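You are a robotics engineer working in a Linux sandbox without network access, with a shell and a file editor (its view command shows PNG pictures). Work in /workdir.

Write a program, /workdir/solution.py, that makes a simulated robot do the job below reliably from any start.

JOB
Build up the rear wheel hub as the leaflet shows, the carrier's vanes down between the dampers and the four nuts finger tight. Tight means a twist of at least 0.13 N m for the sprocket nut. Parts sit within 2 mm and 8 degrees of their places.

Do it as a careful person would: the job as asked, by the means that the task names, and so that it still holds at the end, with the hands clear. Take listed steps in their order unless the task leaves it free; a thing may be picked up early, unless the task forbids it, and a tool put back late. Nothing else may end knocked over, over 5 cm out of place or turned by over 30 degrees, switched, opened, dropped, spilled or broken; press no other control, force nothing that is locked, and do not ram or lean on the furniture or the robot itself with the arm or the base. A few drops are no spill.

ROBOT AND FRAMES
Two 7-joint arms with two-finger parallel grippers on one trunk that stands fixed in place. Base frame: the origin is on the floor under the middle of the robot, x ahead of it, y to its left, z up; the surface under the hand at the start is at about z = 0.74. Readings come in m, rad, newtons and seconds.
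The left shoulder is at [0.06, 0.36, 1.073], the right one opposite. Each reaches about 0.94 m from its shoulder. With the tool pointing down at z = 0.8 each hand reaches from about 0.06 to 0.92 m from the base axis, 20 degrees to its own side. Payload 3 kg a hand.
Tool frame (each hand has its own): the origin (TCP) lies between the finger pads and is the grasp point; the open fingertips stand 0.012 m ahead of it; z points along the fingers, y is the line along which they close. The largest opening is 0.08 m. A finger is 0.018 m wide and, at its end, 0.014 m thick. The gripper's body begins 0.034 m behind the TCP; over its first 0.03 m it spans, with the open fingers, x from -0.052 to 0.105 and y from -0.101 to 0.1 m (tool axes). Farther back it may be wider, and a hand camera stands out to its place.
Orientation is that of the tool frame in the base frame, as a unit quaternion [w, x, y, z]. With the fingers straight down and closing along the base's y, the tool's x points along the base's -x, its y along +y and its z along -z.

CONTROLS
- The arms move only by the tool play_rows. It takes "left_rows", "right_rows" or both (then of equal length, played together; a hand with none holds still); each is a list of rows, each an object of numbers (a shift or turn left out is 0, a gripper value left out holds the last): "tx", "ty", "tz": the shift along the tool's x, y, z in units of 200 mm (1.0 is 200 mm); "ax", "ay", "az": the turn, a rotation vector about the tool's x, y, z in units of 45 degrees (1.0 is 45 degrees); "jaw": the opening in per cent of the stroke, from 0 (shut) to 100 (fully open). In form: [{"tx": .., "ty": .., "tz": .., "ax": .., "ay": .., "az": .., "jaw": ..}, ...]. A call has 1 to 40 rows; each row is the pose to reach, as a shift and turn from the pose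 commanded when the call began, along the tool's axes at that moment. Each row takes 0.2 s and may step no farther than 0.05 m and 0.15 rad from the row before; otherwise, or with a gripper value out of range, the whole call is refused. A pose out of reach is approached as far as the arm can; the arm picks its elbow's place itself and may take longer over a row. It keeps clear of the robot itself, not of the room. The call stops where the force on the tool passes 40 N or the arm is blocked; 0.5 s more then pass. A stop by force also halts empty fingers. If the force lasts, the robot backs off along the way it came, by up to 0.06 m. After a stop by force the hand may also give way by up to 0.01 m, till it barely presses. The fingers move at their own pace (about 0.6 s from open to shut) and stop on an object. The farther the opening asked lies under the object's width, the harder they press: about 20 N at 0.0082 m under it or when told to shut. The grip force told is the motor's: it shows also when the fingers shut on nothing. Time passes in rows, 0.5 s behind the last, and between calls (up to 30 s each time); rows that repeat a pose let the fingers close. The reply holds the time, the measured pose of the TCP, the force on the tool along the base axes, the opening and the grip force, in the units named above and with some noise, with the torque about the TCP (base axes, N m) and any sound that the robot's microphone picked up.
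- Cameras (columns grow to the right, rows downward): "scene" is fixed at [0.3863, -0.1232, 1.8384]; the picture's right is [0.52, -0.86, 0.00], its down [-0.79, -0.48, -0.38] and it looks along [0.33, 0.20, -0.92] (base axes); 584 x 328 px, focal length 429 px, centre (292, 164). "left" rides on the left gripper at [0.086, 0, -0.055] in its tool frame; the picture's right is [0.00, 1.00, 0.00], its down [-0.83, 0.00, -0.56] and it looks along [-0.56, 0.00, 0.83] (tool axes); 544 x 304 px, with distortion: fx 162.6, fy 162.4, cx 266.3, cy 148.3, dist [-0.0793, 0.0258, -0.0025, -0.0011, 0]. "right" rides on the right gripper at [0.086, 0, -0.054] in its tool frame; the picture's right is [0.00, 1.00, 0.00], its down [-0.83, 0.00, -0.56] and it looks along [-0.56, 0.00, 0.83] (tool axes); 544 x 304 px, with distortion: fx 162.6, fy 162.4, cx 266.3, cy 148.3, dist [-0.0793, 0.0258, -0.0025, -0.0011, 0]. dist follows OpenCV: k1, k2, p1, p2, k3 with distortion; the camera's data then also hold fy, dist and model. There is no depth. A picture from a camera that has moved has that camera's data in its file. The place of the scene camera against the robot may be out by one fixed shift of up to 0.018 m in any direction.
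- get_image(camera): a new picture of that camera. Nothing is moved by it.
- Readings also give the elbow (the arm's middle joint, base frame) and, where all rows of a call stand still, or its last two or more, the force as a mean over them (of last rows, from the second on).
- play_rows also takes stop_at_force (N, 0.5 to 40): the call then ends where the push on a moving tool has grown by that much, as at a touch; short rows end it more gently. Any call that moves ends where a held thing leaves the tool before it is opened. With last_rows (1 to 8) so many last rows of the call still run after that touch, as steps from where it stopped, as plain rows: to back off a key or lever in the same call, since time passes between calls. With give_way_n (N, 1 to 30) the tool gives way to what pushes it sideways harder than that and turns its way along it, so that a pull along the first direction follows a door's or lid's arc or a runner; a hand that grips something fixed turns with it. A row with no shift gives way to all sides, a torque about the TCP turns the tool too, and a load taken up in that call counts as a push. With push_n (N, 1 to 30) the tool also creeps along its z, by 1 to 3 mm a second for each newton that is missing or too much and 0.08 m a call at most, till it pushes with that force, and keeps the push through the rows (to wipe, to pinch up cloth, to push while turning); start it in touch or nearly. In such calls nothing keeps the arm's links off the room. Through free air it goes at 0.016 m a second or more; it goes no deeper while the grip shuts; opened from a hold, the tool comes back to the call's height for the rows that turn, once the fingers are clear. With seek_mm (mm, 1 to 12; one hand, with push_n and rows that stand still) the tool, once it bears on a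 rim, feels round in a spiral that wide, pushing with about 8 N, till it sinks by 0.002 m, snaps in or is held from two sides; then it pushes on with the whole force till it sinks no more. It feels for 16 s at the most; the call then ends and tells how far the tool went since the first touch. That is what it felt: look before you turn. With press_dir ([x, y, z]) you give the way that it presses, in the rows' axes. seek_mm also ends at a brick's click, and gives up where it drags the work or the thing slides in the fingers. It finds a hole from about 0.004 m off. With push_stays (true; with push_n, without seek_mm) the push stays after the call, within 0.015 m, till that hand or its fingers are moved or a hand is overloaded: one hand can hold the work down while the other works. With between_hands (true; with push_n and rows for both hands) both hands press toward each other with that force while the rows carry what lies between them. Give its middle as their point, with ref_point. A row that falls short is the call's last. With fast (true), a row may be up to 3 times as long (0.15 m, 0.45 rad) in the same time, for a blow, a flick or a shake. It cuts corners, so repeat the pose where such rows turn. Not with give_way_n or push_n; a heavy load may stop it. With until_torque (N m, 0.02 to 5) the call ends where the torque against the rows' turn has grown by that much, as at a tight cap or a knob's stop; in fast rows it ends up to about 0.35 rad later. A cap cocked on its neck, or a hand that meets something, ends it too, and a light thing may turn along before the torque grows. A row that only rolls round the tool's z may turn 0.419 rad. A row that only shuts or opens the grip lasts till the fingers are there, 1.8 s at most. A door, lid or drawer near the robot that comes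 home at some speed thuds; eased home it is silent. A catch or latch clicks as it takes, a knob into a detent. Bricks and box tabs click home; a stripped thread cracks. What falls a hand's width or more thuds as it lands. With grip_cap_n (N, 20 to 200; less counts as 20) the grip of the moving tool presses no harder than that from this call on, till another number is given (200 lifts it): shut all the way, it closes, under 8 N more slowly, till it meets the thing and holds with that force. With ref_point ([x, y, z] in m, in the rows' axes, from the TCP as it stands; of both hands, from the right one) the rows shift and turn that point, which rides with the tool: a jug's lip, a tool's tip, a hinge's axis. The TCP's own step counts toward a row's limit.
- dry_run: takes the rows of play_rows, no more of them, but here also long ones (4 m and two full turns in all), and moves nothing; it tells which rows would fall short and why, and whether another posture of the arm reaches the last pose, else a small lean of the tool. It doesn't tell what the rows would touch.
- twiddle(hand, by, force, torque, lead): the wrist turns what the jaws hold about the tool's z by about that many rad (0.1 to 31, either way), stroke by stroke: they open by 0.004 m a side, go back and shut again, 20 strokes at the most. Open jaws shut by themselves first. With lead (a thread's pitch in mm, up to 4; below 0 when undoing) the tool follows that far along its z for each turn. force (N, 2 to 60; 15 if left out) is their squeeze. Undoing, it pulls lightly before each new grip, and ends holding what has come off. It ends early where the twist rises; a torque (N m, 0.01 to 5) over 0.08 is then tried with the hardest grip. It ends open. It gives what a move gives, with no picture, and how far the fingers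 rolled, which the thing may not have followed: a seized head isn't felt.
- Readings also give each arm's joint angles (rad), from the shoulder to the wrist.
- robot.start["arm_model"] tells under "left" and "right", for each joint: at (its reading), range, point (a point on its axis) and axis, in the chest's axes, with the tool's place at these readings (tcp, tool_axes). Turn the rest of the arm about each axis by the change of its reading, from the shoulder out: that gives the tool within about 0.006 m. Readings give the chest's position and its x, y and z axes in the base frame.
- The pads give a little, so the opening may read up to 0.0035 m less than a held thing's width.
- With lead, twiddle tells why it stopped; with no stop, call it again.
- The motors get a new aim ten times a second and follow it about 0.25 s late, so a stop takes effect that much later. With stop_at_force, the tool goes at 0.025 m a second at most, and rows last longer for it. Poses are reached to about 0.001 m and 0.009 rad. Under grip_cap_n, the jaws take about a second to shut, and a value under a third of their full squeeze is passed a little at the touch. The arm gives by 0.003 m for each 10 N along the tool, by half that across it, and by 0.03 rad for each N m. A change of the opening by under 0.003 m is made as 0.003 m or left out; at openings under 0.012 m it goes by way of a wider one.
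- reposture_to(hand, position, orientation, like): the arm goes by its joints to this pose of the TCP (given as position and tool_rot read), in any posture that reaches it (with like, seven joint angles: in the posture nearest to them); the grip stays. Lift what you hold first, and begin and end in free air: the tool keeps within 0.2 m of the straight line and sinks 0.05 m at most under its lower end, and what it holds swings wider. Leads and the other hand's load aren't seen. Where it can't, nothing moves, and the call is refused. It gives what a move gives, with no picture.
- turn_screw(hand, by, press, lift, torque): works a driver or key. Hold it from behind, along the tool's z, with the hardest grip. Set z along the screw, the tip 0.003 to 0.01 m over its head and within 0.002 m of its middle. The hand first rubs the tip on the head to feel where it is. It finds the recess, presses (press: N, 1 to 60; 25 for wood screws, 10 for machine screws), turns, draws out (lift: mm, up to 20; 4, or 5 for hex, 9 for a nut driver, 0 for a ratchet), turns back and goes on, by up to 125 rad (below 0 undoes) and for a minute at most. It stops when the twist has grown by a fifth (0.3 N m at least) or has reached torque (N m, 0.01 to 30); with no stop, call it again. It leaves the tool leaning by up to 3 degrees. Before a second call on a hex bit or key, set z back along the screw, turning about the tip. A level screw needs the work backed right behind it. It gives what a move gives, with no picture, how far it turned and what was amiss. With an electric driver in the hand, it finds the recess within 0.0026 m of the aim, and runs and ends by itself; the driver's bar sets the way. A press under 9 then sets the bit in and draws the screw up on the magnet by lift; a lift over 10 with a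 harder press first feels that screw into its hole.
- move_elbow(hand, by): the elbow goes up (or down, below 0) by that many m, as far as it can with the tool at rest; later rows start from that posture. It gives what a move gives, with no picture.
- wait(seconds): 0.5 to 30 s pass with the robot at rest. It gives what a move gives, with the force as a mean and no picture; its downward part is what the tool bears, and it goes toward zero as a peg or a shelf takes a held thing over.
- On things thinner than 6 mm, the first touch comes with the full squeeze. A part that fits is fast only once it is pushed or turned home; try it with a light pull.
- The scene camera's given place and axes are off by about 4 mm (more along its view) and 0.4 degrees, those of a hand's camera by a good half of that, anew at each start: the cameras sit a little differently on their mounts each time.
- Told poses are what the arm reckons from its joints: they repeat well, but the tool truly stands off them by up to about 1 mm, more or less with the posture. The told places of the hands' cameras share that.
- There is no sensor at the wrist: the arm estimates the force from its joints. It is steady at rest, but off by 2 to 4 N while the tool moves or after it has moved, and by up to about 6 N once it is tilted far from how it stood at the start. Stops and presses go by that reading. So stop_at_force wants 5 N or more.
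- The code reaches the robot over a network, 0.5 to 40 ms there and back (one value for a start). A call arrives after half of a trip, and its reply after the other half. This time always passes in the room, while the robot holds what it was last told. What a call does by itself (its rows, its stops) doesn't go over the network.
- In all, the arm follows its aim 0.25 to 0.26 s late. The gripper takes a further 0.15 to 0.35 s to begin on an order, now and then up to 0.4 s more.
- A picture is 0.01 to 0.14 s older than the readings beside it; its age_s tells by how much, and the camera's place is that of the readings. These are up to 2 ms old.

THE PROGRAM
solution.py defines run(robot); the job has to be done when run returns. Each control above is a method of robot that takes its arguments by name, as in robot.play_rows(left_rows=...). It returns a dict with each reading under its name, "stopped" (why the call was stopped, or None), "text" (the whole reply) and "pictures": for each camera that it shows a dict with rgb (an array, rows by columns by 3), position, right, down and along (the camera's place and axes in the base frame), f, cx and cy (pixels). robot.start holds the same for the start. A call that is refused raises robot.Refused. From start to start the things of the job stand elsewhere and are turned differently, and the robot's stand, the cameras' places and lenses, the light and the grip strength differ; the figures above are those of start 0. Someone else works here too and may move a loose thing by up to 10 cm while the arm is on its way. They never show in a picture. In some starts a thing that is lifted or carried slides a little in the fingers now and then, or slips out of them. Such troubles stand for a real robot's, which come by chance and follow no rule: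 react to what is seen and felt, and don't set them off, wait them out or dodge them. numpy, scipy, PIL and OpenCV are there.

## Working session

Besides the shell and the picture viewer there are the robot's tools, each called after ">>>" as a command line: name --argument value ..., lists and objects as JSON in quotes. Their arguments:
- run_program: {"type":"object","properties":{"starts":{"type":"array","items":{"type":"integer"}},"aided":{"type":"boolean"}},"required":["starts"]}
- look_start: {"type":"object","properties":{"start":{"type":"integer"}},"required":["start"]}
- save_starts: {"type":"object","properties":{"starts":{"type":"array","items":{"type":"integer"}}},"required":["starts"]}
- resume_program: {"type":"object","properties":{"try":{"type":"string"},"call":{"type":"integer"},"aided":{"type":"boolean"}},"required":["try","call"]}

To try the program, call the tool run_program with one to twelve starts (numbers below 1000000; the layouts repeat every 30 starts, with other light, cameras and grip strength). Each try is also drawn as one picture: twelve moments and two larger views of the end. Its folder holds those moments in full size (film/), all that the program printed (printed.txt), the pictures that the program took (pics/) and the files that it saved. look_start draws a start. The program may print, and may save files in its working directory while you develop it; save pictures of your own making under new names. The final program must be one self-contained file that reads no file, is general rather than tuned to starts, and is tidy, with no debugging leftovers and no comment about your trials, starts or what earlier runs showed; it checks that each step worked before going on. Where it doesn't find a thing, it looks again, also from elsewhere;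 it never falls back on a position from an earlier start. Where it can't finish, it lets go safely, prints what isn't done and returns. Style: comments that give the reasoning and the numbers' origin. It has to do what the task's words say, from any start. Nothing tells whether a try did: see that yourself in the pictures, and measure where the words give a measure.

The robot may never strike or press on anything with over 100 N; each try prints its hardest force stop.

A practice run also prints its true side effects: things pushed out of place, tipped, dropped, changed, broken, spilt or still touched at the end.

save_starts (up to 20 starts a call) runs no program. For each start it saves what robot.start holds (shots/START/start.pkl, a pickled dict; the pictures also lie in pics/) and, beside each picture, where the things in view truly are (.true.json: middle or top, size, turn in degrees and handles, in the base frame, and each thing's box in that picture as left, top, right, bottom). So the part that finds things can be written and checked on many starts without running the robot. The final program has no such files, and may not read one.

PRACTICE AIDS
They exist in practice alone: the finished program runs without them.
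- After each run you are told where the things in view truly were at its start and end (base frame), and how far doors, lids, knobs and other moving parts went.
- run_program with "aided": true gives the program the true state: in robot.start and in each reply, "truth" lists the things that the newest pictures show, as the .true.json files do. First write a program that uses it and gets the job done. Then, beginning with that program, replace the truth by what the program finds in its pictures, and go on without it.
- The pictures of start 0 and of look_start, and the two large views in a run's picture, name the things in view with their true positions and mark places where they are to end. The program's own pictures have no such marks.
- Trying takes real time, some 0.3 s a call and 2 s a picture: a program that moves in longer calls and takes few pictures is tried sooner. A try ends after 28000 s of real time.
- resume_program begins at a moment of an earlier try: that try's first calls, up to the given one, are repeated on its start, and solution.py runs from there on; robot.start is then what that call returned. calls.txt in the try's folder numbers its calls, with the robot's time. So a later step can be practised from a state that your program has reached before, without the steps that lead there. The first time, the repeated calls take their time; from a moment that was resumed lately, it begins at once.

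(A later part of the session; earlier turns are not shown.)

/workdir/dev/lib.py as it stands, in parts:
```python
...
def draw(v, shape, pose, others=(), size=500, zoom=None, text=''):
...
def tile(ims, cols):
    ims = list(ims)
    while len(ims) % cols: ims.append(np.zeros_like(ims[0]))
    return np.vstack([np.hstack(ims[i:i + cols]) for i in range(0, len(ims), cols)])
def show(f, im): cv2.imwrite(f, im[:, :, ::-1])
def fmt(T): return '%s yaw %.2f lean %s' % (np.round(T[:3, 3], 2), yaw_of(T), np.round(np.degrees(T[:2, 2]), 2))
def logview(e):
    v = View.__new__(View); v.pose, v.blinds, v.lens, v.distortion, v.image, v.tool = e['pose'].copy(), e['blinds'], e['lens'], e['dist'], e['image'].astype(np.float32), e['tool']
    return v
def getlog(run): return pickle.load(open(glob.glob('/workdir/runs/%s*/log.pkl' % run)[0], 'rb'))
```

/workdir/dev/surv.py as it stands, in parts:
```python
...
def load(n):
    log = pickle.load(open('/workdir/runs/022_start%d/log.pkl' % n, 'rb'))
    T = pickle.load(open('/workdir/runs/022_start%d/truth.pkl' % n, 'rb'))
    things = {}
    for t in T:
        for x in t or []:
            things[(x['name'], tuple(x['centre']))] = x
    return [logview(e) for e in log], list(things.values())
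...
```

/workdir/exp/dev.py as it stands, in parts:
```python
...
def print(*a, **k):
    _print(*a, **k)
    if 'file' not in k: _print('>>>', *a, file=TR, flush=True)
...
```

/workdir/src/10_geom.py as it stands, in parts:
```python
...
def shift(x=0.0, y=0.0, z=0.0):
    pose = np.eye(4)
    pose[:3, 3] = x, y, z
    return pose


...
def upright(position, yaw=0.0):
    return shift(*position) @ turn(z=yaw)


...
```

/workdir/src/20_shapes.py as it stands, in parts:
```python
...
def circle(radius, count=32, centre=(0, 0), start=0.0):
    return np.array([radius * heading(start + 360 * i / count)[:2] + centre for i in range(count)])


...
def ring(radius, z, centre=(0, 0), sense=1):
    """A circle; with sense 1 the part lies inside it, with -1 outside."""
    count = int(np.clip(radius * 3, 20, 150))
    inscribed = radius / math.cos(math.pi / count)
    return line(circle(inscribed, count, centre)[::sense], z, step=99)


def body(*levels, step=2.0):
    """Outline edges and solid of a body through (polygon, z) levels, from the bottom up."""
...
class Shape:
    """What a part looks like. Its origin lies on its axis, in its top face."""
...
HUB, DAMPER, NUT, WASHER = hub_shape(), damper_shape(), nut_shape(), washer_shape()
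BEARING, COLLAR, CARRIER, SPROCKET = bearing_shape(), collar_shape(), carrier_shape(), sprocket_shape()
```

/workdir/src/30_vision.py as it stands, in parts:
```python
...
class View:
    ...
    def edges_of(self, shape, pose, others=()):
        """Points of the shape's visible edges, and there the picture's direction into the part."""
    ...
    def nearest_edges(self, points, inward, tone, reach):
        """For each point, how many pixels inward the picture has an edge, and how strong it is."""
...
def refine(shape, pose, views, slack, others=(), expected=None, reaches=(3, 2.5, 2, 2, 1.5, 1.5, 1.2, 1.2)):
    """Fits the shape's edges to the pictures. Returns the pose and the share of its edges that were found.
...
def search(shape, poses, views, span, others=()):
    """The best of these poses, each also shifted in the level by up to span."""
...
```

```bash
cd /workdir; grep -v 'calibrate\|look\|pull_hub' runs/025_start6/trace.txt | sed -n '4,48p' | cut -c1-150; echo; grep -B12 -A3 '>>> Trying again to fit a washer' runs/025_start6/trace.txt | grep 'washer\|look' | cut -c1-130 | head -40
```

```text
  r c4 t9.4 n8 [756.  -67.6 902.5] y-37.4 err [0.3 0.4 0.5] F [ 0.2  1.1 -1.1] op 80.0/0   
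  r c6 t12.2 n11 [755.9 -67.7 901.8] y22.7 err [ 0.2  0.3 -0.2] F [ 0.2  1.2 -1.3] op 80.0/0   
  r c8 t14.9 n11 [756.1 -68.  902.1] y82.9 err [ 0.4 -0.   0.1] F [-0.3  0.7 -0.8] op 80.0/0   
   fit#1 hub fit_mount [1] [828.53 -35.17 809.71] yaw 6.62 lean [-0.14 -0.15] q 0.76
   fit#2 hub fit_mount [2] [830.38 -37.16 809.32] yaw 6.74 lean [-0.77  0.06] q 0.73
   fit#3 hub fit_mount [3] [832.79 -37.43 809.95] yaw 6.23 lean [-0.45 -0.35] q 0.76
  r c10 t23.2 n14 [786.2 -40.8 839.6] y6.3 err [ 0.6 -0.6  0.2] F [-0.4  1.5 -1.8] op 14.3/0   
  r c11 t26.0 n12 [786.8 -40.3 806.6] y6.4 err [ 1.2 -0.1  9.2] F [ 3.1  2.2 -2.3] op 14.3/0 {'stop_at_force': 7} stopped in row 11 (right hand): the 
  r c12 t27.2 n4 [786.8 -40.2 806.6] y6.4 err [ 1.2 -0.   9.2] F [-0.1  0.8 -1.3] op 14.3/0 {'stop_at_force': 7} stopped in row 3 (right hand): the fo
   lower -> 9.15
  r c13 t28.3 n1 [786.6 -40.2 806.6] y6.3 err [-0.2  0.   0. ] F [ 2.4  2.2 -1.8] op 7.1/42   
  r c14 t31.2 n40 [743.6 -44.1 807.1] y5.9 err [152.2  -1.9   2.5] F [ 1.1  0.9 -1.5] op 7.1/42  stopped in row 12 (right hand): the force on the tool
>>> Trying again to bring the hub within reach: stopped in row 12 (right hand): the force on the tool passed its limit at 40 N (the readings are from 
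  r c15 t32.4 n1 [744.9 -43.8 808.6] y5.9 err [1.3 0.3 1.5] F [ 3.8  1.5 -1.7] op 17.0/0   ['stops so far: 1, the hardest at 40 N']
  r c16 t33.7 n4 [743.9 -44.6 902.7] y6.0 err [ 0.3 -0.5  0.7] F [ 0.   0.7 -0.3] op 17.0/0   ['stops so far: 1, the hardest at 40 N']
  r c17 t35.4 n6 [771.8 -42.7 901.3] y-0.2 err [ 0.1  0.5 -0.7] F [-0.2  0.5 -0.4] op 79.7/0   ['stops so far: 1, the hardest at 40 N']
   fit#6 hub find [4] [789.39 -39.02 809.77] yaw 5.91 lean [ 0.02 -0.1 ] q 0.77
  r c19 t39.5 n8 [716.1 -71.7 901.8] y-36.1 err [-0.1 -0.5 -0.2] F [-0.1  0.9 -0.2] op 79.7/0   ['stops so far: 1, the hardest at 40 N']
  r c21 t42.3 n11 [716.  -70.8 902.4] y23.8 err [-0.2  0.4  0.4] F [ 0.3  0.8 -1.3] op 79.7/0   ['stops so far: 1, the hardest at 40 N']
  r c23 t45.1 n11 [715.9 -71.3 902.4] y83.8 err [-0.3 -0.1  0.4] F [-0.4  2.  -0.8] op 79.7/0   ['stops so far: 1, the hardest at 40 N']
   fit#7 hub fit_mount [5] [789.89 -38.84 809.16] yaw 5.90 lean [-0.37 -0.23] q 0.74
   fit#8 hub fit_mount [6] [789.76 -38.84 809.46] yaw 6.09 lean [-0.37  0.1 ] q 0.71
   fit#9 hub fit_mount [7] [789.59 -39.07 809.65] yaw 5.94 lean [-0.35 -0.31] q 0.78
  r c25 t53.6 n15 [743.9 -43.1 838.7] y5.9 err [-0.1  0.7 -0.2] F [ 0.2  1.6 -1.7] op 14.3/0   ['stops so far: 1, the hardest at 40 N']
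  r c26 t56.4 n12 [745.1 -43.6 806.6] y5.8 err [1.1 0.2 9.7] F [-0.2  0.9 -0.1] op 14.3/0 {'stop_at_force': 7} stopped in row 11 (right hand): the for
  r c27 t57.5 n4 [745.1 -43.7 806.6] y5.9 err [1.1 0.1 9.7] F [ 0.   1.2 -0.2] op 14.3/0 {'stop_at_force': 7} stopped in row 3 (right hand): the force
   lower -> 9.71
  r c28 t58.4 n1 [745.  -43.8 806.7] y6.1 err [-0.1 -0.1  0.1] F [ 3.4  0.6 -0.5] op 7.1/42   ['stops so far: 1, the hardest at 40 N']
  r c29 t64.2 n36 [634.2 -46.6 808. ] y5.3 err [40.9 -2.9  1.4] F [ 1.4  2.1 -2. ] op 7.1/42  stopped in row 27 (right hand): the force on the tool pa
>>> Trying again to bring the hub within reach: stopped in row 27 (right hand): the force on the tool passed its limit at 40 N (the readings are from 
  r c30 t65.3 n1 [635.8 -46.5 809.4] y5.4 err [1.6 0.1 1.4] F [ 3.9  2.2 -1.2] op 16.7/0   ['stops so far: 2, the hardest at 40 N']
  r c31 t66.6 n4 [633.4 -46.8 902.1] y5.3 err [-0.8 -0.2  0.1] F [-0.2  1.4 -2.2] op 17.0/0   ['stops so far: 2, the hardest at 40 N']
  r c32 t68.6 n7 [770.1 -38.8 902.4] y-0.1 err [0.3 0.3 0.4] F [-1.6  1.9 -1.5] op 80.0/0   ['stops so far: 2, the hardest at 40 N']
   fit#12 hub find [8] [680.51 -41.9  810.17] yaw 5.33 lean [0.19 0.08] q 0.81
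  r c34 t72.6 n8 [609.6 -78.5 902.3] y-32.7 err [ 0.3 -0.1  0.3] F [-1.3  0.8 -0.7] op 80.0/0   ['stops so far: 2, the hardest at 40 N']
  r c36 t75.4 n11 [609.5 -78.4 902.2] y27.1 err [ 0.2 -0.   0.2] F [-0.8  1.  -1.6] op 80.0/0   ['stops so far: 2, the hardest at 40 N']
  r c38 t78.2 n11 [609.4 -78.1 902.3] y87.0 err [0.1 0.3 0.3] F [-1.2  1.  -0.2] op 80.0/0   ['stops so far: 2, the hardest at 40 N']
   fit#13 hub fit_mount [9] [681.13 -42.2  809.07] yaw 5.26 lean [-0.29 -0.34] q 0.78
   fit#14 hub fit_mount [10] [681.2  -42.3  808.93] yaw 5.04 lean [-0.17  0.13] q 0.73
   fit#15 hub fit_mount [11] [681.12 -42.29 808.88] yaw 5.20 lean [-0.13 -0.29] q 0.76
  r c40 t86.7 n15 [635.2 -46.4 839.5] y5.1 err [-0.1 -0.  -0.4] F [-0.1  0.3 -2. ] op 13.9/0   ['stops so far: 2, the hardest at 40 N']
  r c41 t89.4 n12 [636.4 -46.4 806.6] y5.2 err [ 1.1 -0.   8.7] F [ 0.   0.3 -0.9] op 13.9/0 {'stop_at_force': 7} stopped in row 11 (right hand): the 
  r c42 t90.5 n4 [636.4 -46.4 806.5] y5.2 err [ 1.1 -0.   8.6] F [ 0.1  0.5 -0.7] op 13.9/0 {'stop_at_force': 7} stopped in row 3 (right hand): the fo
   lower -> 8.58
  r c43 t91.5 n1 [636.3 -46.6 806.6] y5.4 err [-0.1 -0.2  0.1] F [ 2.5  0.9 -1. ] op 7.1/42   ['stops so far: 2, the hardest at 40 N']

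== fit washer [54.  0. 25.] call 351 real 517 loose hub0 bea0 dam0 car0 spr0 was6 nut5 col1
 look 75 take call 354
   fit#353 washer examine [75] [ 617.19 -357.33  742.91] yaw -0.00 lean [-0. -0.] q 0.25
 look 76 look_from call 357
   fit#363 washer find [76] [ 811.25 -434.4   755.82] yaw 0.00 lean [-0.  0.] q 0.56
   fit#370 washer find [76] [ 664.6  -666.07  754.91] yaw 0.00 lean [ 0.02 -0.02] q 0.69
>>> Trying again to fit a washer: the washer is not where it was
== fit washer [54.  0. 25.] call 359 real 531 loose hub0 bea0 dam0 car0 spr0 was6 nut5 col1
 look 86 take call 416
   fit#401 washer examine [86] [ 676.8  -655.57  755.14] yaw 0.00 lean [-0.02  0.  ] q 0.40
 look 87 look_from call 419
   fit#411 washer find [87] [ 813.24 -441.07  755.17] yaw 0.00 lean [ 0.01 -0.01] q 0.62
   fit#416 washer find [87] [ 708.19 -630.39  754.29] yaw -0.00 lean [ 0.   -0.02] q 0.62
>>> Trying again to fit a washer: the washer is not where it was
== fit washer [-54.   0.  25.] call 421 real 614 loose hub0 bea0 dam0 car0 spr0 was4 nut5 col1
 look 88 take call 423
   fit#431 washer examine [88] [ 717.15 -637.06  754.74] yaw -0.00 lean [ 0.01 -0.01] q 0.29
 look 89 look_from call 426
   fit#442 washer find [89] [ 672.88 -679.2   755.01] yaw -0.01 lean [-0.02  0.02] q 0.56
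   fit#444 washer find [89] [ 712.7  -631.41  754.76] yaw 0.00 lean [ 0.01 -0.  ] q 0.56
   fit#447 washer find [89] [ 786.05 -631.45  755.39] yaw 0.00 lean [-0.01  0.02] q 0.63
>>> Trying again to fit a washer: the washer is not where it was
== fit washer [-54.   0.  25.] call 428 real 624 loose hub0 bea0 dam0 car0 spr0 was5 nut5 col1
 look 90 take call 430
   fit#461 washer examine [90] [ 661.45 -668.6   742.84] yaw -0.01 lean [-0. -0.] q 0.52
 look 91 look_from call 433
   fit#474 washer find [91] [ 644.52 -677.94  755.14] yaw -0.00 lean [-0.01  0.03] q 0.58
   fit#475 washer find [91] [ 684.56 -630.79  754.77] yaw -0.00 lean [ 0. -0.] q 0.63
   fit#476 washer find [91] [ 649.4  -629.27  754.22] yaw 0.00 lean [ 0.01 -0.02] q 0.58
>>> Trying again to fit a washer: the washer is not where it was
== fit washer [-54.   0.  25.] call 435 real 632 loose hub0 bea0 dam0 car0 spr0 was7 nut5 col1
   fit#490 washer examine [92] [ 697.06 -638.68  755.07] yaw -0.00 lean [-0.01  0.  ] q 0.42
 look 93 look_from call 440
   fit#503 washer find [93] [ 653.88 -678.73  755.03] yaw -0.01 lean [-0.01  0.02] q 0.58
   fit#504 washer find [93] [ 773.63 -631.73  755.25] yaw 0.00 lean [0.01 0.01] q 0.63
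   fit#506 washer find [93] [ 688.12 -632.5   754.52] yaw -0.00 lean [ 0.01 -0.  ] q 0.56
>>> Trying again to fit a washer: the washer is not where it was
== fit washer [-54.   0.  25.] call 442 real 642 loose hub0 bea0 dam0 car0 spr0 was7 nut5 col1
   fit#520 washer examine [94] [ 637.16 -633.3   742.44] yaw 0.00 lean [ 0.01 -0.01] q 0.48
 look 95 look_from call 447
```

```bash
cd /workdir; n=$(grep -n '== fit collar' runs/025_start5/trace.txt | head -1 | cut -d: -f1); tail -n +$n runs/025_start5/trace.txt | grep -v ' n[12] .*op 2[0-9].[0-9]/[0-9]*   $' | cut -c1-150 | head -120
```

```text
== fit collar [ 0.  0. 50.] call 825 real 1272 loose hub0 bea0 dam0 car0 spr0 was0 nut0 col1
  l c826 t1277.3 n2 [ 642.4 -163.8  901.7] y150.3 err [ 0.4 -0.1 -0.7] F [0.  1.1 0.1] op 12.5/0   
  l c827 t1282.2 n21 [607.8 336.9 939.4] y-46.1 err [-1.5 -0.1 -0. ] F [ 1.  -0.5 -0.8] op 79.9/0   
  l c828 t1284.5 n9 [598.3 480.  949.7] y0.2 err [-1.7  0.  -0.3] F [-0.6  0.3 -0.2] op 79.9/0   
  r c829 t1287.7 n13 [ 841.2 -312.9  821.4] y-0.8 err [ 0.2 -0.3  0.2] F [-0.7 -0.7  0.1] op 79.9/0   
 look 106 take call 830
   fit#504 collar examine [106] [ 822.88 -309.73  753.18] yaw -1.24 lean [ 0.02 -0.  ] q 0.86
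  r c831 t1289.1 n4 [ 822.9 -310.1  781.6] y-1.3 err [ 0.  -0.4  0.4] F [ 0.3  0.  -0.1] op 39.6/0   
 look 107 take call 832
   fit#505 collar examine [106, 107] [ 822.16 -309.93  755.5 ] yaw -1.58 lean [-0.01 -0.04] q 0.68
  r c833 t1290.9 n4 [ 822.4 -309.9  758.2] y-1.8 err [ 0.2  0.  -0.3] F [ 2.5 -1.6 -1.5] op 39.6/0 {'stop_at_force': 7}  
   lower -> -0.30
  r c835 t1293.2 n3 [ 821.9 -310.   782.6] y-1.8 err [-0.3 -0.1 -0.8] F [-0.2 -1.1 -1.4] op 25.1/30   
  r c836 t1294.5 n4 [ 821.9 -309.9  926.7] y-1.8 err [-0.3  0.  -0.6] F [ 0.8 -0.2 -2.5] op 25.1/30   
  r c837 t1297.1 n10 [ 642.  -109.2  926.7] y30.6 err [ 0.2  0.5 -0.6] F [-0.2  0.9  0. ] op 25.1/31   
 look 108 sight call 838
   fit#506 collar see_load [108] [ 2.07  0.12 -0.24] yaw 0.01 lean [-0.25  0.25] q 0.93
   fit#507 sprocket see_hub [108] [ 640.96 -110.64  829.86] yaw 90.01 lean [ 0.02 -0.05] q 0.76
 look 109 sight call 840
   fit#508 collar see_load [109] [-0.01  0.01 -0.13] yaw 0.01 lean [0.07 0.14] q 0.96
   fit#509 sprocket see_hub [109] [ 641.09 -110.62  830.  ] yaw 90.18 lean [-0.04 -0.05] q 0.74
  r c845 t1303.6 n7 [ 640.3 -111.3  880.4] y30.0 err [0.6 0.3 2.9] F [ 2.  -1.1 -1.6] op 25.1/30 {'stop_at_force': 7} stopped in row 7 (right hand): t
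  r c846 t1304.7 n3 [ 640.8 -110.7  879.9] y30.0 err [1.1 0.9 2.4] F [ 4.5 -0.2  3.1] op 25.1/30 {'stop_at_force': 7}  
   lower -> 2.43
  r c847 t1305.9 n3 [ 640.1 -112.   891. ] y30.0 err [-0.6 -1.2 -2.5] F [ 1.6 -0.8 -1.1] op 25.1/30   
 look 110 sight call 849
   fit#510 collar see_load [110] [ 0.1   0.02 -0.06] yaw 0.01 lean [-0.19  0.17] q 0.93
   fit#511 sprocket see_hub [110] [ 641.04 -110.83  829.96] yaw 90.16 lean [ 0.   -0.03] q 0.80
  r c854 t1312.2 n7 [ 640.1 -111.5  880.7] y30.2 err [0.6 0.4 3.2] F [1.2 0.1 3.7] op 25.1/30 {'stop_at_force': 7}  
   lower -> 3.16
  r c855 t1317.0 n5 [ 643.4 -109.2  858. ] y30.3 err [  3.7   2.5 -20.5] F [-2.1 -1.4  0.1] op 25.1/30 {'push_n': 12, 'seek_mm': 3} stopped in row 5 (
  r c856 t1318.1 n3 [ 643.  -109.4  858.9] y30.3 err [ 3.5  2.5 -2.7] F [ 0.3  0.7 -0.2] op 25.1/30 {'stop_at_force': 7} stopped in row 3 (right hand)
   lower -> -2.74
>>> Trying again to fit a collar: the hub is not under the collar
  r c858 t1322.2 n13 [ 820.3 -310.1  773. ] y-1.7 err [-0.  -0.1 -0.7] F [-1.2 -0.8 -1.3] op 25.1/30   
  r c859 t1323.5 n4 [ 820.2 -310.5  759.4] y-1.7 err [-0.1 -0.5  0.7] F [ 2.  -1.9 -1.2] op 25.1/30 {'stop_at_force': 7}  
   lower -> 0.66
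  r c860 t1324.7 n1 [ 820.2 -310.5  759.3] y-1.1 err [-0.1 -0.2  0.2] F [ 1.9 -1.3 -0.1] op 35.0/0   
  r c861 t1326.2 n5 [ 820.5 -310.1  902.7] y-1.1 err [0.2 0.2 0.4] F [ 0.   0.4 -1.2] op 35.0/0   
== fit collar [ 0.  0. 50.] call 861 real 1309 loose hub0 bea0 dam0 car0 spr0 was0 nut0 col1
  r c862 t1328.1 n6 [ 841.6 -310.8  817.6] y-1.7 err [-0.5 -0.3 -0.9] F [-0.1 -0.3 -0.8] op 79.9/0   
 look 111 take call 863
   fit#512 collar examine [111] [ 820.22 -310.39  753.3 ] yaw -1.81 lean [-0.03 -0.03] q 0.95
  r c864 t1329.6 n4 [ 820.4 -309.5  782. ] y-1.7 err [0.2 0.9 0.7] F [-1.2 -0.9 -1.2] op 39.9/0   
 look 112 take call 865
   fit#513 collar examine [111, 112] [ 819.17 -310.13  756.5 ] yaw -4.34 lean [0. 0.] q 0.69
  r c866 t1331.3 n4 [ 819.6 -310.3  759.4] y-4.2 err [ 0.4 -0.2 -0.1] F [ 1.  -0.3 -1.1] op 39.9/0 {'stop_at_force': 7}  
   lower -> -0.10
  r c868 t1333.6 n3 [ 819.3 -310.1  784.8] y-4.2 err [0.  0.1 0.3] F [-0.2 -0.2 -1.8] op 25.1/30   
  r c869 t1335.0 n4 [ 819.5 -310.3  927.2] y-4.2 err [ 0.2 -0.1 -0.1] F [ 0.1  0.5 -1.4] op 25.1/30   
  r c870 t1337.5 n10 [ 641.3 -110.5  927.4] y30.2 err [-0.1  0.1  0.1] F [ 0.1 -0.8 -1.2] op 25.1/30   
 look 113 sight call 871
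   fit#514 collar see_load [113] [ 1.66  0.05 -0.43] yaw -0.00 lean [-0.11  0.19] q 0.82
   fit#515 sprocket see_hub [113] [ 641.08 -110.29  829.82] yaw 90.02 lean [ 0.02 -0.01] q 0.75
 look 114 sight call 873
   fit#516 collar see_load [114] [ 0.21 -0.14 -0.27] yaw -0.00 lean [-0.06  0.18] q 0.93
   fit#517 sprocket see_hub [114] [ 641.12 -110.46  830.  ] yaw 90.13 lean [-0.05 -0.04] q 0.79
  r c875 t1341.8 n7 [ 641.3 -110.5  879.4] y30.2 err [1.4 0.6 1.5] F [2.7 1.4 1.3] op 25.1/30 {'stop_at_force': 7}  
   lower -> 1.49
  r c876 t1343.3 n5 [ 642.4 -110.1  866.5] y30.2 err [2.5 1.  4.5] F [5.6 2.5 4.5] op 25.1/31 {'stop_at_force': 7}  
   lower -> 4.49
  r c877 t1344.7 n4 [ 639.6 -110.9  888.7] y30.1 err [-2.8 -0.8 -5.2] F [ 0.1  0.9 -0.6] op 25.1/30   
 look 115 sight call 879
   fit#518 collar see_load [115] [ 0.55  0.04 -0.04] yaw -0.01 lean [-0.11 -0.11] q 0.78
   fit#519 sprocket see_hub [115] [ 641.18 -110.54  829.92] yaw 90.05 lean [-0.06 -0.06] q 0.77
  r c881 t1348.7 n7 [ 640.4 -111.2  879.6] y30.3 err [0.9 0.3 1.6] F [3.9 1.4 2.8] op 25.1/30 {'stop_at_force': 7}  
   lower -> 1.64
  r c882 t1350.2 n5 [ 642.2 -110.3  866.9] y30.3 err [2.7 1.2 4.8] F [6.5 1.  6.5] op 24.8/30 {'stop_at_force': 7}  
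   lower -> 4.84
  r c883 t1351.6 n4 [ 639.8 -111.4  889.1] y30.1 err [-2.4 -1.1 -4.9] F [ 0.2 -1.6 -1.7] op 24.8/30   
 look 116 sight call 885
   fit#520 collar see_load [116] [ 0.54 -0.01 -0.13] yaw -0.02 lean [-0.31 -0.11] q 0.71
   fit#521 sprocket see_hub [116] [ 641.18 -110.51  830.07] yaw 90.02 lean [-0.06 -0.02] q 0.76
  r c887 t1355.7 n7 [ 639.4 -111.8  880.6] y29.7 err [ 0.4 -0.1  2.5] F [ 1.4 -0.4  1.2] op 24.8/30 {'stop_at_force': 7} stopped in row 7 (right hand)
  r c888 t1356.6 n2 [ 640.  -111.6  879.7] y30.0 err [1.  0.1 1.6] F [ 3.5  0.6 -0.1] op 24.8/30 {'stop_at_force': 7}  
   lower -> 1.60
  r c889 t1358.0 n5 [ 641.1 -111.   871. ] y30.0 err [2.1 0.7 8.8] F [ 4.9  2.  -1.3] op 24.4/30 {'stop_at_force': 7} stopped in row 4 (right hand): t
  r c890 t1359.2 n3 [ 640.1 -111.3  867.5] y30.1 err [1.1 0.4 5.3] F [7.5 2.6 3.8] op 23.4/30 {'stop_at_force': 7}  
   lower -> 5.30
  r c891 t1360.5 n4 [ 637.1 -112.7  889.7] y30.1 err [-3.  -1.4 -4.4] F [ 1.2 -0.6 -1. ] op 23.4/30   
>>> Trying again to fit a collar: the collar does not go in
  r c893 t1364.4 n13 [ 816.1 -309.9  776.2] y-4.4 err [-0.6 -0.   0.9] F [ 0.1 -1.3 -1.5] op 23.4/30   
  r c894 t1366.0 n5 [ 816.5 -309.8  760.2] y-4.4 err [-0.2  0.1 -0.1] F [ 0.5  0.7 -1.6] op 23.4/30 {'stop_at_force': 7}  
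   lower -> -0.09
  r c895 t1367.1 n1 [ 816.5 -309.8  760.2] y-4.4 err [-0.1  0.1 -0.1] F [ 0.4  0.4 -1.4] op 33.7/0   
  r c896 t1368.6 n5 [ 816.8 -309.7  903.3] y-4.4 err [0.2 0.2 1. ] F [ 0.3 -0.4 -1.4] op 33.7/0   
== fit collar [ 0.  0. 50.] call 896 real 1350 loose hub0 bea0 dam0 car0 spr0 was0 nut0 col1
  r c897 t1370.8 n7 [ 838.8 -306.3  819.3] y10.6 err [-0.   0.1 -0.2] F [ 0.  -0.9 -1.1] op 79.5/0   
 look 117 take call 898
   fit#522 collar examine [117] [ 821.03 -309.21  753.55] yaw -3.55 lean [-0.05 -0.03] q 0.94
  r c899 t1372.2 n4 [ 821.  -309.5  781.5] y11.3 err [-0.  -0.3 -0. ] F [ 0.1 -1.7 -0.8] op 39.6/0   
 look 118 take call 900
   fit#523 collar examine [117, 118] [ 819.89 -309.62  756.66] yaw -4.61 lean [-0.01 -0.05] q 0.62
  r c901 t1373.9 n4 [ 819.9 -309.5  759.4] y10.3 err [ 0.   0.1 -0.3] F [-0.2  1.1 -0.4] op 39.6/0 {'stop_at_force': 7}  
   lower -> -0.26
  r c903 t1376.2 n3 [ 819.7 -309.5  784.3] y10.3 err [-0.2  0.1 -0.3] F [-0.2 -1.3 -2.5] op 25.1/30   
  r c904 t1377.6 n4 [ 819.8 -309.6  927.2] y10.3 err [-0.1 -0.  -0.1] F [-0.1 -0.5 -1.7] op 25.1/30   
  r c905 t1380.1 n10 [ 641.2 -110.9  926.5] y30.0 err [-0.1 -0.5 -0.8] F [ 0.2  0.2 -1. ] op 25.1/30   
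 look 119 sight call 906
   fit#524 collar see_load [119] [ 1.78  0.13 -0.45] yaw -15.00 lean [-0.04  0.1 ] q 0.73
   fit#525 sprocket see_hub [119] [ 641.16 -110.66  829.78] yaw 90.02 lean [ 0.   -0.03] q 0.72
 look 120 sight call 908
   fit#526 collar see_load [120] [ 0.21 -0.01 -0.26] yaw -15.00 lean [-0.03  0.13] q 0.86
   fit#527 sprocket see_hub [120] [ 640.82 -110.62  829.96] yaw 90.20 lean [-0.05 -0.02] q 0.77
  r c910 t1384.2 n7 [ 639.4 -111.6  881.5] y30.5 err [0.1 0.  3.8] F [ 1.3  0.9 -0.2] op 25.1/30 {'stop_at_force': 7} stopped in row 6 (right hand): t
  r c911 t1385.3 n3 [ 640.5 -111.1  879.7] y30.0 err [1.2 0.5 2. ] F [2.6 0.6 2.5] op 25.1/30 {'stop_at_force': 7}  
   lower -> 2.05
  r c912 t1386.5 n3 [ 639.2 -111.2  891.1] y30.0 err [-1.2 -0.  -2.6] F [-0.6 -0.6 -1.8] op 25.1/30   
 look 121 sight call 914
   fit#528 collar see_load [121] [ 0.18  0.   -0.19] yaw -15.00 lean [0.33 0.26] q 0.95
   fit#529 sprocket see_hub [121] [ 641.05 -110.49  830.04] yaw 90.16 lean [-0.02 -0.02] q 0.76
  r c919 t1392.7 n7 [ 640.9 -110.9  879.1] y30.0 err [1.5 0.7 1.3] F [2.  1.3 2.3] op 25.1/30 {'stop_at_force': 7}  
   lower -> 1.26
  r c920 t1394.2 n5 [ 641.6 -110.6  870.1] y30.0 err [2.2 1.  8.2] F [ 1.  -0.8 -1.6] op 24.8/30 {'stop_at_force': 7} stopped in row 5 (right hand): t
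  r c921 t1395.3 n3 [ 641.5 -110.5  869.4] y30.0 err [2.1 1.1 7.5] F [ 1.8 -0.7 -0.7] op 24.8/30 {'stop_at_force': 7} stopped in row 3 (right hand): t
   lower -> 7.46
  r c922 t1396.7 n4 [ 641.3 -111.   893.9] y29.9 err [-0.2 -0.5  0.1] F [-0.7 -0.8 -2.6] op 24.8/30   
 look 122 sight call 924
   fit#530 collar see_load [122] [ 0.95 -0.02 -0.05] yaw -15.00 lean [0.01 0.02] q 0.61
   fit#531 sprocket see_hub [122] [ 641.16 -110.77  829.97] yaw 90.18 lean [-0.06 -0.06] q 0.79
```

```bash
cd /workdir; for r in 025_start5 025_start0; do grep -B14 '>>> Trying again to fit a \(damper\|nut\)' runs/$r/trace.txt | grep 'examine\|find\|>>>' | cut -c1-110; done; cd dev; cat > t4.py <<'E'
from lib import *
L = getlog('025_start5'); F = pickle.load(open('/workdir/runs/025_start5/fits.pkl', 'rb'))
print(L[20]['truth'][:1] if isinstance(L[20]['truth'], list) else str(L[20]['truth'])[:600])
ims = []
for k in (504, 505, 512, 513):
    f = F[k]
    for i, p in zip(f['views'], f['poses']):
        v = logview(L[i]); ims.append(draw(v, COLLAR, f['pose'], size=320, text='%d %d' % (k, i)))
for k in (506, 508):
    f = F[k]; v = logview(L[f['views'][0]]); v.pose = f['poses'][0]; v.blinds = []; ims.append(draw(v, COLLAR, f['pose'], size=320, text='%d' % k))
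show('../tmp/a.png', tile(ims, 4))
E
python t4.py
```

```text
   fit#281 damper find [27] [714.62 117.04 766.99] yaw 2.42 lean [ 0.01 -0.01] q 1.00
   fit#282 damper find [27] [724.42 253.16 767.82] yaw -4.30 lean [-0.02 -0.02] q 1.00
   fit#283 damper find [27] [650.82 190.31 767.57] yaw -10.07 lean [-0.01  0.01] q 1.00
   fit#284 damper find [27] [709.63  48.43 766.56] yaw -6.43 lean [-0.02  0.02] q 1.00
   fit#285 damper find [27] [655.98 258.16 767.89] yaw -4.38 lean [-0.01 -0.  ] q 1.00
   fit#286 damper find [27] [645.23  37.29 767.13] yaw 160.33 lean [-0.01  0.01] q 1.00
   fit#303 washer find [27] [839.44  49.71 754.79] yaw 0.00 lean [ 0.   -0.01] q 0.71
   fit#307 washer find [27] [843.43 110.73 754.98] yaw -0.00 lean [-0.01 -0.  ] q 0.62
   fit#310 washer find [27] [ 591.07 -267.47  755.44] yaw -0.00 lean [-0.01  0.01] q 0.70
   fit#312 nut find [27] [778.24  55.04 754.9 ] yaw -0.18 lean [ 0.01 -0.01] q 0.78
   fit#313 nut find [27] [783.1  115.68 754.79] yaw 48.85 lean [0.02 0.  ] q 0.80
   fit#318 nut find [27] [867.4    5.44 754.97] yaw 17.04 lean [-0.02  0.  ] q 0.58
   fit#319 nut find [27] [842.88 113.04 756.01] yaw 24.44 lean [-0.    0.01] q 0.58
   fit#321 nut find [27] [840.4   51.5  756.04] yaw -1.05 lean [-0.   -0.01] q 0.63
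>>> Trying again to fit a damper: the damper is not where it was
   fit#375 damper find [56] [644.99  37.26 767.24] yaw 160.43 lean [0.   0.03] q 1.00
   fit#382 washer find [56] [783.09 116.07 755.31] yaw 0.00 lean [-0.02 -0.01] q 0.56
   fit#384 washer find [56] [825.07  54.93 754.62] yaw 0.00 lean [ 0.01 -0.  ] q 0.65
   fit#386 washer find [56] [843.96 109.66 754.89] yaw 0.00 lean [ 0.01 -0.01] q 0.73
   fit#388 washer find [56] [775.26 112.93 754.82] yaw 0.00 lean [-0.02 -0.  ] q 0.58
   fit#389 washer find [56] [839.63  50.19 754.56] yaw 0.00 lean [ 0. -0.] q 0.75
   fit#392 washer find [56] [ 591.14 -267.78  755.13] yaw -0.01 lean [-0.03  0.01] q 0.66
   fit#395 nut find [56] [783.1  115.79 754.88] yaw 45.55 lean [ 0.02 -0.  ] q 0.75
   fit#396 nut find [56] [778.19  54.99 755.05] yaw -0.69 lean [ 0.02 -0.02] q 0.80
   fit#398 nut find [56] [839.42  52.57 756.11] yaw 3.40 lean [ 0.   -0.01] q 0.77
   fit#401 nut find [56] [844.14 110.9  756.77] yaw 45.15 lean [0.   0.01] q 0.63
>>> Trying again to fit a damper: the damper is not where it was
   fit#447 nut examine [86] [733.01  10.27 751.25] yaw -12.50 lean [ 0.   -0.01] q 0.35
   fit#448 collar find [87] [ 820.99 -312.28  758.19] yaw -0.89 lean [-0.   -0.01] q 0.72
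   fit#449 collar find [87] [ 738.05 -203.64  758.74] yaw 1.29 lean [0.   0.01] q 0.43
   fit#451 collar find [87] [ 651.64 -278.09  758.11] yaw -0.17 lean [0.01 0.02] q 0.67
   fit#452 collar find [87] [ 652.72 -247.61  757.93] yaw 3.07 lean [0.02 0.02] q 0.48
   fit#455 nut find [87] [777.04  55.55 754.3 ] yaw -1.65 lean [ 0.02 -0.  ] q 0.77
   fit#456 nut find [87] [781.9  115.88 754.08] yaw -2.33 lean [0.02 0.01] q 0.78
   fit#457 nut find [87] [789.75 157.46 754.43] yaw 28.08 lean [0.02 0.01] q 0.82
   fit#458 nut find [87] [790.93 236.26 754.38] yaw -4.16 lean [0.02 0.01] q 0.80
   fit#461 nut find [87] [ 739.29 -196.37  755.34] yaw -3.54 lean [-0.   -0.01] q 0.72
>>> Trying again to fit a nut: the nut is not where it was
   fit#474 nut examine [92] [ 655.23 -504.28  755.32] yaw 35.10 lean [0. 0.] q 0.08
   fit#479 nut find [93] [ 591.27 -550.37  755.13] yaw 43.63 lean [-0. -0.] q 0.58
>>> Trying again to fit a nut: the nut is not where it was
   fit#362 nut examine [87] [ 680.53 -141.95  755.42] yaw -4.28 lean [-0.  0.] q 0.25
   fit#363 collar find [88] [ 905.63 -251.07  757.01] yaw -2.41 lean [ 0.01 -0.  ] q 0.43
   fit#364 collar find [88] [775.52 140.15 758.12] yaw -0.27 lean [ 0.   -0.01] q 0.40
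   fit#365 collar find [88] [785.21 180.31 758.75] yaw -0.38 lean [-0.02  0.02] q 0.42
>>> Trying again to fit a nut: the nut is not where it was
   fit#379 nut examine [89] [ 737.72 -262.54  755.45] yaw -1.08 lean [ 0.01 -0.  ] q 0.42
   fit#380 collar find [90] [ 906.34 -254.13  756.92] yaw 1.07 lean [0.02 0.01] q 0.57
>>> Trying again to fit a nut: the nut is not where it was
[{'name': 'rear wheel hub', 'centre': [0.641, -0.111, 0.803], 'size': [0.16, 0.16, 0.126], 'yaw': -88.0, 'tilt': 0, 'foot_top_z': [0.74, 0.866]}]
```

View /workdir/tmp/a.png

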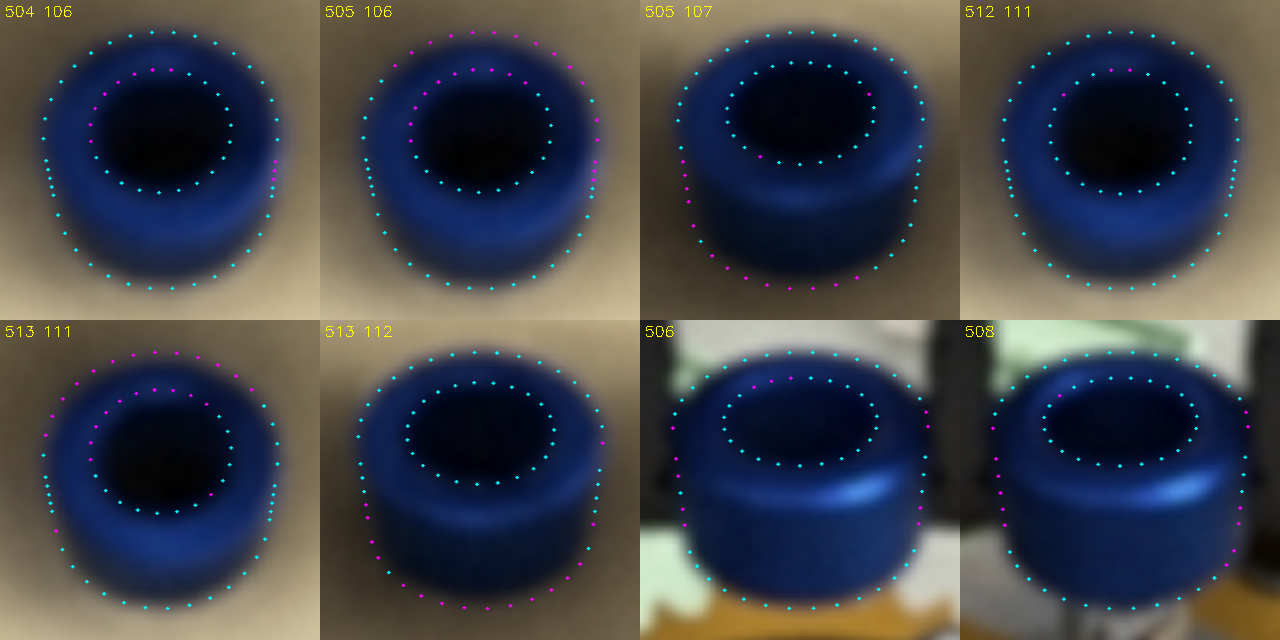

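```bash
cd /workdir/dev; cat > t5.py <<'E'
from lib import *
seen = {}
for run in ('025_start5', '025_start0', '025_start6'):
    for e in getlog(run):
        for t in e['truth'] or []:
            seen.setdefault(t['name'], set()).add((tuple(t['size']), tuple(t['foot_top_z'])))
for k, v in seen.items(): print(k, sorted(v)[:8])
E
python t5.py; grep -h 'collar \(examine\|see_load\)' ../runs/025_start0/trace.txt | cut -c1-110;  n=$(grep -n '== fit collar' ../runs/025_start0/trace.txt | head -1 | cut -d: -f1); tail -n +$n ../runs/025_start0/trace.txt | grep -v 'fit#\|look' | cut -c1-130 | tail -32
```

```text
rear wheel hub [((0.16, 0.16, 0.126), (0.74, 0.866))]
wheel bearing [((0.035, 0.035, 0.014), (0.744, 0.758)), ((0.035, 0.035, 0.014), (0.8, 0.814)), ((0.035, 0.035, 0.014), (0.876, 0.89)), ((0.035, 0.035, 0.014), (0.909, 0.923)), ((0.035, 0.035, 0.014), (0.909, 0.924)), ((0.035, 0.035, 0.014), (0.91, 0.924))]
rubber damper [((0.028, 0.039, 0.024), (0.744, 0.768)), ((0.028, 0.039, 0.024), (0.792, 0.816)), ((0.028, 0.039, 0.024), (0.823, 0.847)), ((0.028, 0.039, 0.024), (0.823, 0.848)), ((0.028, 0.039, 0.024), (0.824, 0.848)), ((0.028, 0.039, 0.024), (0.824, 0.849)), ((0.028, 0.039, 0.024), (0.825, 0.849)), ((0.028, 0.039, 0.024), (0.895, 0.919))]
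sprocket carrier [((0.134, 0.134, 0.046), (0.744, 0.79)), ((0.134, 0.134, 0.046), (0.8, 0.846)), ((0.134, 0.134, 0.046), (0.887, 0.934)), ((0.134, 0.134, 0.046), (0.888, 0.934))]
gold sprocket [((0.169, 0.169, 0.006), (0.764, 0.77)), ((0.169, 0.169, 0.006), (0.824, 0.83)), ((0.169, 0.169, 0.006), (0.875, 0.882)), ((0.169, 0.169, 0.006), (0.876, 0.882)), ((0.169, 0.169, 0.006), (0.916, 0.923)), ((0.169, 0.169, 0.006), (0.917, 0.923)), ((0.169, 0.169, 0.006), (0.918, 0.924))]
steel washer [((0.022, 0.022, 0.003), (0.752, 0.755)), ((0.022, 0.022, 0.003), (0.83, 0.833)), ((0.022, 0.022, 0.003), (0.85, 0.859)), ((0.022, 0.022, 0.003), (0.852, 0.855)), ((0.022, 0.022, 0.003), (0.852, 0.856)), ((0.022, 0.022, 0.003), (0.853, 0.856)), ((0.022, 0.022, 0.003), (0.853, 0.857)), ((0.022, 0.022, 0.003), (0.854, 0.857))]
blue axle collar [((0.026, 0.026, 0.014), (0.744, 0.758))]
sprocket nut [((0.017, 0.02, 0.011), (0.744, 0.755)), ((0.017, 0.02, 0.011), (0.833, 0.844))]
   fit#402 collar examine [99] [ 912.12 -254.46  754.19] yaw 1.07 lean [ 0. -0.] q 0.67
   fit#403 collar examine [99, 100] [ 912.5  -253.67  753.52] yaw 1.51 lean [ 0.12 -0.02] q 0.66
   fit#404 collar see_load [101] [ 1.04  0.03 -0.26] yaw 179.99 lean [-0.27 -0.26] q 0.79
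   fit#406 collar see_load [102] [ 0.05 -0.12 -0.19] yaw 179.99 lean [-0.1   0.35] q 0.81
== fit collar [ 0.  0. 50.] call 779 real 1179 loose hub0 bea0 dam0 car0 spr0 was1 nut0 col1
  l c780 t1181.3 n2 [642.6   8.9 900.9] y-150.6 err [-0.3  0.  -0.8] F [-0.9 -1.4 -0.5] op 12.4/0   
  l c781 t1186.2 n22 [599.  479.9 949.4] y-0.0 err [-1.  -0.1 -0.6] F [-1.  -1.7  0.5] op 79.9/0   
  r c782 t1190.8 n20 [ 831.5 -284.4  909.3] y157.5 err [-0.1 -0.1  0.7] F [-1.9 -1.4  0.4] op 79.9/0   
  r c783 t1192.9 n8 [ 866.1 -255.   804.6] y-179.1 err [-0.2 -0.1 -0.3] F [-0.9 -0.7 -1.2] op 79.9/0   
  r c785 t1194.4 n4 [ 912.5 -254.3  782.4] y-179.1 err [0.4 0.2 0.2] F [-1.4 -1.8  1.1] op 39.7/0   
  r c787 t1196.3 n4 [ 912.5 -253.4  756.4] y-178.6 err [ 0.   0.3 -0.1] F [-1.8 -0.7  1.9] op 39.7/0 {'stop_at_force': 7}  
   lower -> -0.12
  r c788 t1197.4 n1 [ 912.5 -253.4  756.6] y-178.1 err [0.  0.2 0.1] F [-1.9 -0.3  1.3] op 23.8/21   
  r c789 t1198.5 n3 [ 912.3 -253.5  781.8] y-178.1 err [-0.2  0.1  0.3] F [-0.6 -2.2 -3.2] op 23.8/20   
  r c790 t1199.9 n4 [ 912.4 -253.6  926.4] y-178.1 err [-0.1 -0.  -1. ] F [-0.4 -1.5  1.1] op 23.5/20   
  r c791 t1202.8 n21 [ 804.  -127.9  927.2] y97.4 err [ 100.9 -120.7   -0.2] F [-1.9 -0.5  0.4] op 23.5/20   
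  r c792 t1205.1 n9 [ 724.8 -174.8  927.5] y50.5 err [ 8.15e+01 -2.38e+02  1.00e-01] F [-2.2 -1.4 -1.6] op 23.5/20   
  r c794 t1208.2 n12 [643.7  64.9 892.5] y-31.3 err [ 0.3 -0.6 -1.2] F [-0.5 -0.9 -0.3] op 23.5/20   
  r c796 t1209.4 n2 [644.4  63.5 889.1] y-30.7 err [ 0.4 -0.1  0.2] F [-0.6 -0.6  1.2] op 23.5/20   
  r c797 t1210.1 n1 [644.5  63.5 889. ] y-30.7 err [ 0.8 -0.2  0.2] F [-0.6 -0.6  1.2] op 23.5/20   
  r c798 t1210.8 n1 [643.6  64.  888.6] y-30.1 err [ 0.4  0.2 -0.2] F [ 0.  -1.9 -0.3] op 23.5/20   
  r c799 t1211.5 n1 [643.8  63.4 889.2] y-30.7 err [ 0.2 -0.   0.1] F [ 0.1 -1.2 -0.2] op 23.5/21   
  r c800 t1213.5 n7 [644.2  63.1 878.1] y-30.6 err [ 0.2 -0.5  0.2] F [-0.2 -1.4  2.5] op 23.5/20 {'stop_at_force': 7}  
   lower -> 0.16
  r c801 t1215.0 n5 [644.1  63.5 862.9] y-30.6 err [ 0.1 -0.1  0.9] F [-0.7 -3.5  3.6] op 23.5/20 {'stop_at_force': 7}  
   lower -> 0.86
  r c802 t1216.1 n1 [644.2  64.2 861.7] y-30.6 err [ 0.2  0.6 -0.6] F [ 0.8 -0.5  1.2] op 36.7/0   
  r c803 t1217.4 n4 [644.8  62.7 880. ] y-30.5 err [-0.1 -0.3 -1. ] F [-0.9 -0.5 -0.3] op 36.7/0   
  r c804 t1219.2 n4 [645.2  63.5 880.4] y-30.4 err [ 0.3  0.5 -0.6] F [-2.1 -1.8  1.7] op 17.5/0   
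  r c805 t1221.0 n9 [645.2  63.5 870.3] y-30.4 err [ 0.3  0.5 13.3] F [-0.1 -1.7  0.2] op 17.8/0 {'stop_at_force': 7} stopped in r
  r c806 t1222.1 n6 [645.3  63.4 870.3] y-30.4 err [ 0.4  0.4 13.3] F [ 0.1 -0.6  2.3] op 17.8/0 {'stop_at_force': 7} stopped in r
   lower -> 13.30
   feel -> 1.30
  r c807 t1222.8 n1 [645.6  63.3 903. ] y-30.4 err [ 0.3 -0.1  0.6] F [-1.2 -0.9  1.4] op 17.5/0   
  r c808 t1226.8 n17 [ 598.6 -479.3  951.5] y-0.2 err [-1.4  0.7  1.5] F [-1.4  0.3  0.9] op 79.4/0   
>>> The hub is built up and the nuts are tight.
```

```bash
cd /workdir/dev; cat > t6.py <<'E'
from lib import *
import itertools
L = getlog('025_start5'); L0 = getlog('025_start0')
sets = [([logview(L[i]) for i in ii], upright(p)) for ii, p in (((106, 107), (820, -310, 758)), ((111, 112), (818.5, -310.3, 758)), ((117, 118), (819, -309.5, 758)))]
sets.append(([logview(L0[i]) for i in (99, 100)], upright((912.5, -253.6, 754))))
def mk(r, c, b, bore):
    e, s = body((circle(r - b), -14), (circle(r), -14 + b + 0.01), (circle(r), -c), (circle(r - c), 0), step=2.6)
    return Shape('c', np.vstack([e, ring(bore, 0, sense=-1)]), [s], 13, (), None, 0)
res = []
for r, c, b, bore in itertools.product((12.6, 12.8, 13), (0.6, 1.2, 1.8), (0.05, 0.6, 1.2, 1.8), (7.2, 7.5, 7.8)):
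    S = mk(r, c, b, bore); qs = []
    for vs, T in sets:
        T, q = refine(S, T, vs, (3, 3, 0.1, 0.1, 0.1, 1), reaches=(3, 2, 1.5, 1.2))
        o = np.concatenate([v.nearest_edges(*v.edges_of(S, T), None, 1.5)[0] for v in vs]); qs.append(np.mean(np.minimum(abs(o), 1)))
    res.append((np.mean(qs), r, c, b, bore, np.round(qs, 2)))
for x in sorted(res, key=lambda x: x[0])[:8]: print(x)
S = mk(*sorted(res, key=lambda x: x[0])[0][1:5])
for vs, T in sets:
    for dz in (0, -4, 4):
        T1 = search(S, [shift(z=dz) @ T], vs, 6)
        print(dz, [(fmt(t)[:24], round(q, 2)) for t, q in (refine(S, T1, vs, (5, 5, z, .3, .3, 5)) for z in (0.2, 3))])
E
python t6.py
```

```text
(np.float64(0.3652000756244758), 12.6, 0.6, 1.2, 7.5, array([0.31, 0.32, 0.32, 0.51]))
(np.float64(0.36544495852220404), 12.6, 0.6, 0.6, 7.5, array([0.3 , 0.32, 0.35, 0.5 ]))
(np.float64(0.3691451254493586), 12.6, 0.6, 0.6, 7.8, array([0.33, 0.32, 0.34, 0.49]))
(np.float64(0.37909542338195135), 12.6, 0.6, 1.2, 7.8, array([0.37, 0.33, 0.33, 0.48]))
(np.float64(0.3799896592505538), 12.8, 0.6, 1.8, 7.5, array([0.32, 0.34, 0.34, 0.52]))
(np.float64(0.38204452562041025), 12.8, 0.6, 1.2, 7.5, array([0.32, 0.34, 0.35, 0.52]))
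(np.float64(0.386098970390247), 12.6, 0.6, 1.2, 7.2, array([0.3 , 0.32, 0.35, 0.57]))
(np.float64(0.39152722766335374), 12.6, 0.6, 1.8, 7.5, array([0.35, 0.36, 0.36, 0.51]))
0 [('[ 820.11 -309.99  757.97', np.float64(0.87)), ('[ 820.18 -309.99  757.87', np.float64(0.89))]
-4 [('[ 822.65 -309.94  754.19', np.float64(0.57)), ('[ 820.24 -309.99  757.79', np.float64(0.89))]
4 [('[ 817.09 -310.1   761.83', np.float64(0.41)), ('[ 820.14 -309.99  757.93', np.float64(0.89))]
0 [('[ 817.75 -310.19  758.06', np.float64(0.92)), ('[ 817.58 -310.18  758.31', np.float64(0.89))]
-4 [('[ 820.27 -310.29  754.17', np.float64(0.52)), ('[ 817.64 -310.18  758.23', np.float64(0.92))]
4 [('[ 815.   -310.16  761.73', np.float64(0.42)), ('[ 817.52 -310.18  758.39', np.float64(0.92))]
0 [('[ 818.65 -309.83  758.09', np.float64(0.93)), ('[ 818.38 -309.89  758.46', np.float64(0.9))]
-4 [('[ 821.45 -309.3   754.14', np.float64(0.52)), ('[ 818.43 -309.88  758.38', np.float64(0.92))]
4 [('[ 815.93 -310.49  761.77', np.float64(0.49)), ('[ 818.31 -309.91  758.53', np.float64(0.9))]
0 [('[ 912.66 -253.75  754.02', np.float64(0.65)), ('[ 912.69 -253.73  754.19', np.float64(0.64))]
-4 [('[ 911.57 -253.86  750.01', np.float64(0.55)), ('[ 911.64 -253.83  751.21', np.float64(0.56))]
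4 [('[ 912.99 -253.8   757.89', np.float64(0.5)), ('[ 912.72 -253.71  754.34', np.float64(0.65))]
```

```bash
cd /workdir/dev; cat surv.py; nproc; grep -B3 'damper is not where' ../runs/025_start5/trace.txt | head -3 | cut -c1-100; grep 'damper examine' ../runs/025_start5/trace.txt | awk '$NF<0.85' | cut -c1-110
```

```text
exec(open('/workdir/dev/lib.py').read())
STARTS = [0,2,3,5,6,8,11,13,20,22,25,27]
NAMES = dict(hub='wheel hub', damper='damper', nut='nut', washer='washer', bearing='bearing', collar='collar', carrier='carrier', sprocket='gold sprocket')
def load(n):
    log = pickle.load(open('/workdir/runs/022_start%d/log.pkl' % n, 'rb'))
    T = pickle.load(open('/workdir/runs/022_start%d/truth.pkl' % n, 'rb'))
    things = {}
    for t in T:
        for x in t or []:
            things[(x['name'], tuple(x['centre']))] = x
    return [logview(e) for e in log], list(things.values())
def true_of(things, name):
    return [np.array([t['centre'][0]*1000, t['centre'][1]*1000, t['foot_top_z'][1]*1000, t['yaw']]) for t in things if NAMES[name] in t['name']]
if __name__ == '__main__' and len(sys.argv) > 1 and sys.argv[1] == 'list':
    for n in STARTS:
        V, th = load(n)
        print(n, {k: len(true_of(th, k)) for k in NAMES}, set(t['name'] for t in th) if n == 0 else '')
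2
   fit#318 nut find [27] [867.4    5.44 754.97] yaw 17.04 lean [-0.02  0.  ] q 0.58
   fit#319 nut find [27] [842.88 113.04 756.01] yaw 24.44 lean [-0.    0.01] q 0.58
   fit#321 nut find [27] [840.4   51.5  756.04] yaw -1.05 lean [-0.   -0.01] q 0.63
   fit#272 damper examine [26] [644.36  37.43 767.71] yaw 160.14 lean [-0.02 -0.  ] q 0.79
   fit#367 damper examine [55] [644.3   37.7  768.44] yaw 160.25 lean [ 0.01 -0.01] q 0.78
   fit#408 damper examine [57] [644.21  37.77 768.67] yaw 160.39 lean [0.04 0.02] q 0.80
```

```bash
cd /workdir/dev; cat > t7.py <<'E'
from lib import *
L = getlog('025_start5'); F = pickle.load(open('/workdir/runs/025_start5/fits.pkl', 'rb'))
L6 = getlog('025_start6'); F6 = pickle.load(open('/workdir/runs/025_start6/fits.pkl', 'rb'))
ims = []
for k in (272, 367, 408, 409):
    f = F[k]; i = f['views'][-1]
    ims.append(draw(logview(L[i]), DAMPER, f['pose'], size=320, text='%d %d' % (k, i)))
for FF, LL in ((F, L), (F6, L6)):
  for sh in (WASHER, NUT):
    for k, f in [(k, f) for k, f in enumerate(FF) if f['shape'] == sh.name and 'examine' in f['who'] and f['q'] > 0.55][:2]:
        i = f['views'][-1]; ims.append(draw(logview(LL[i]), sh, f['pose'], size=320, text='%d %d %.2f' % (k, i, f['q'])))
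show('../tmp/a.png', tile(ims, 4))
E
python t7.py
```

```text
(no output)
```

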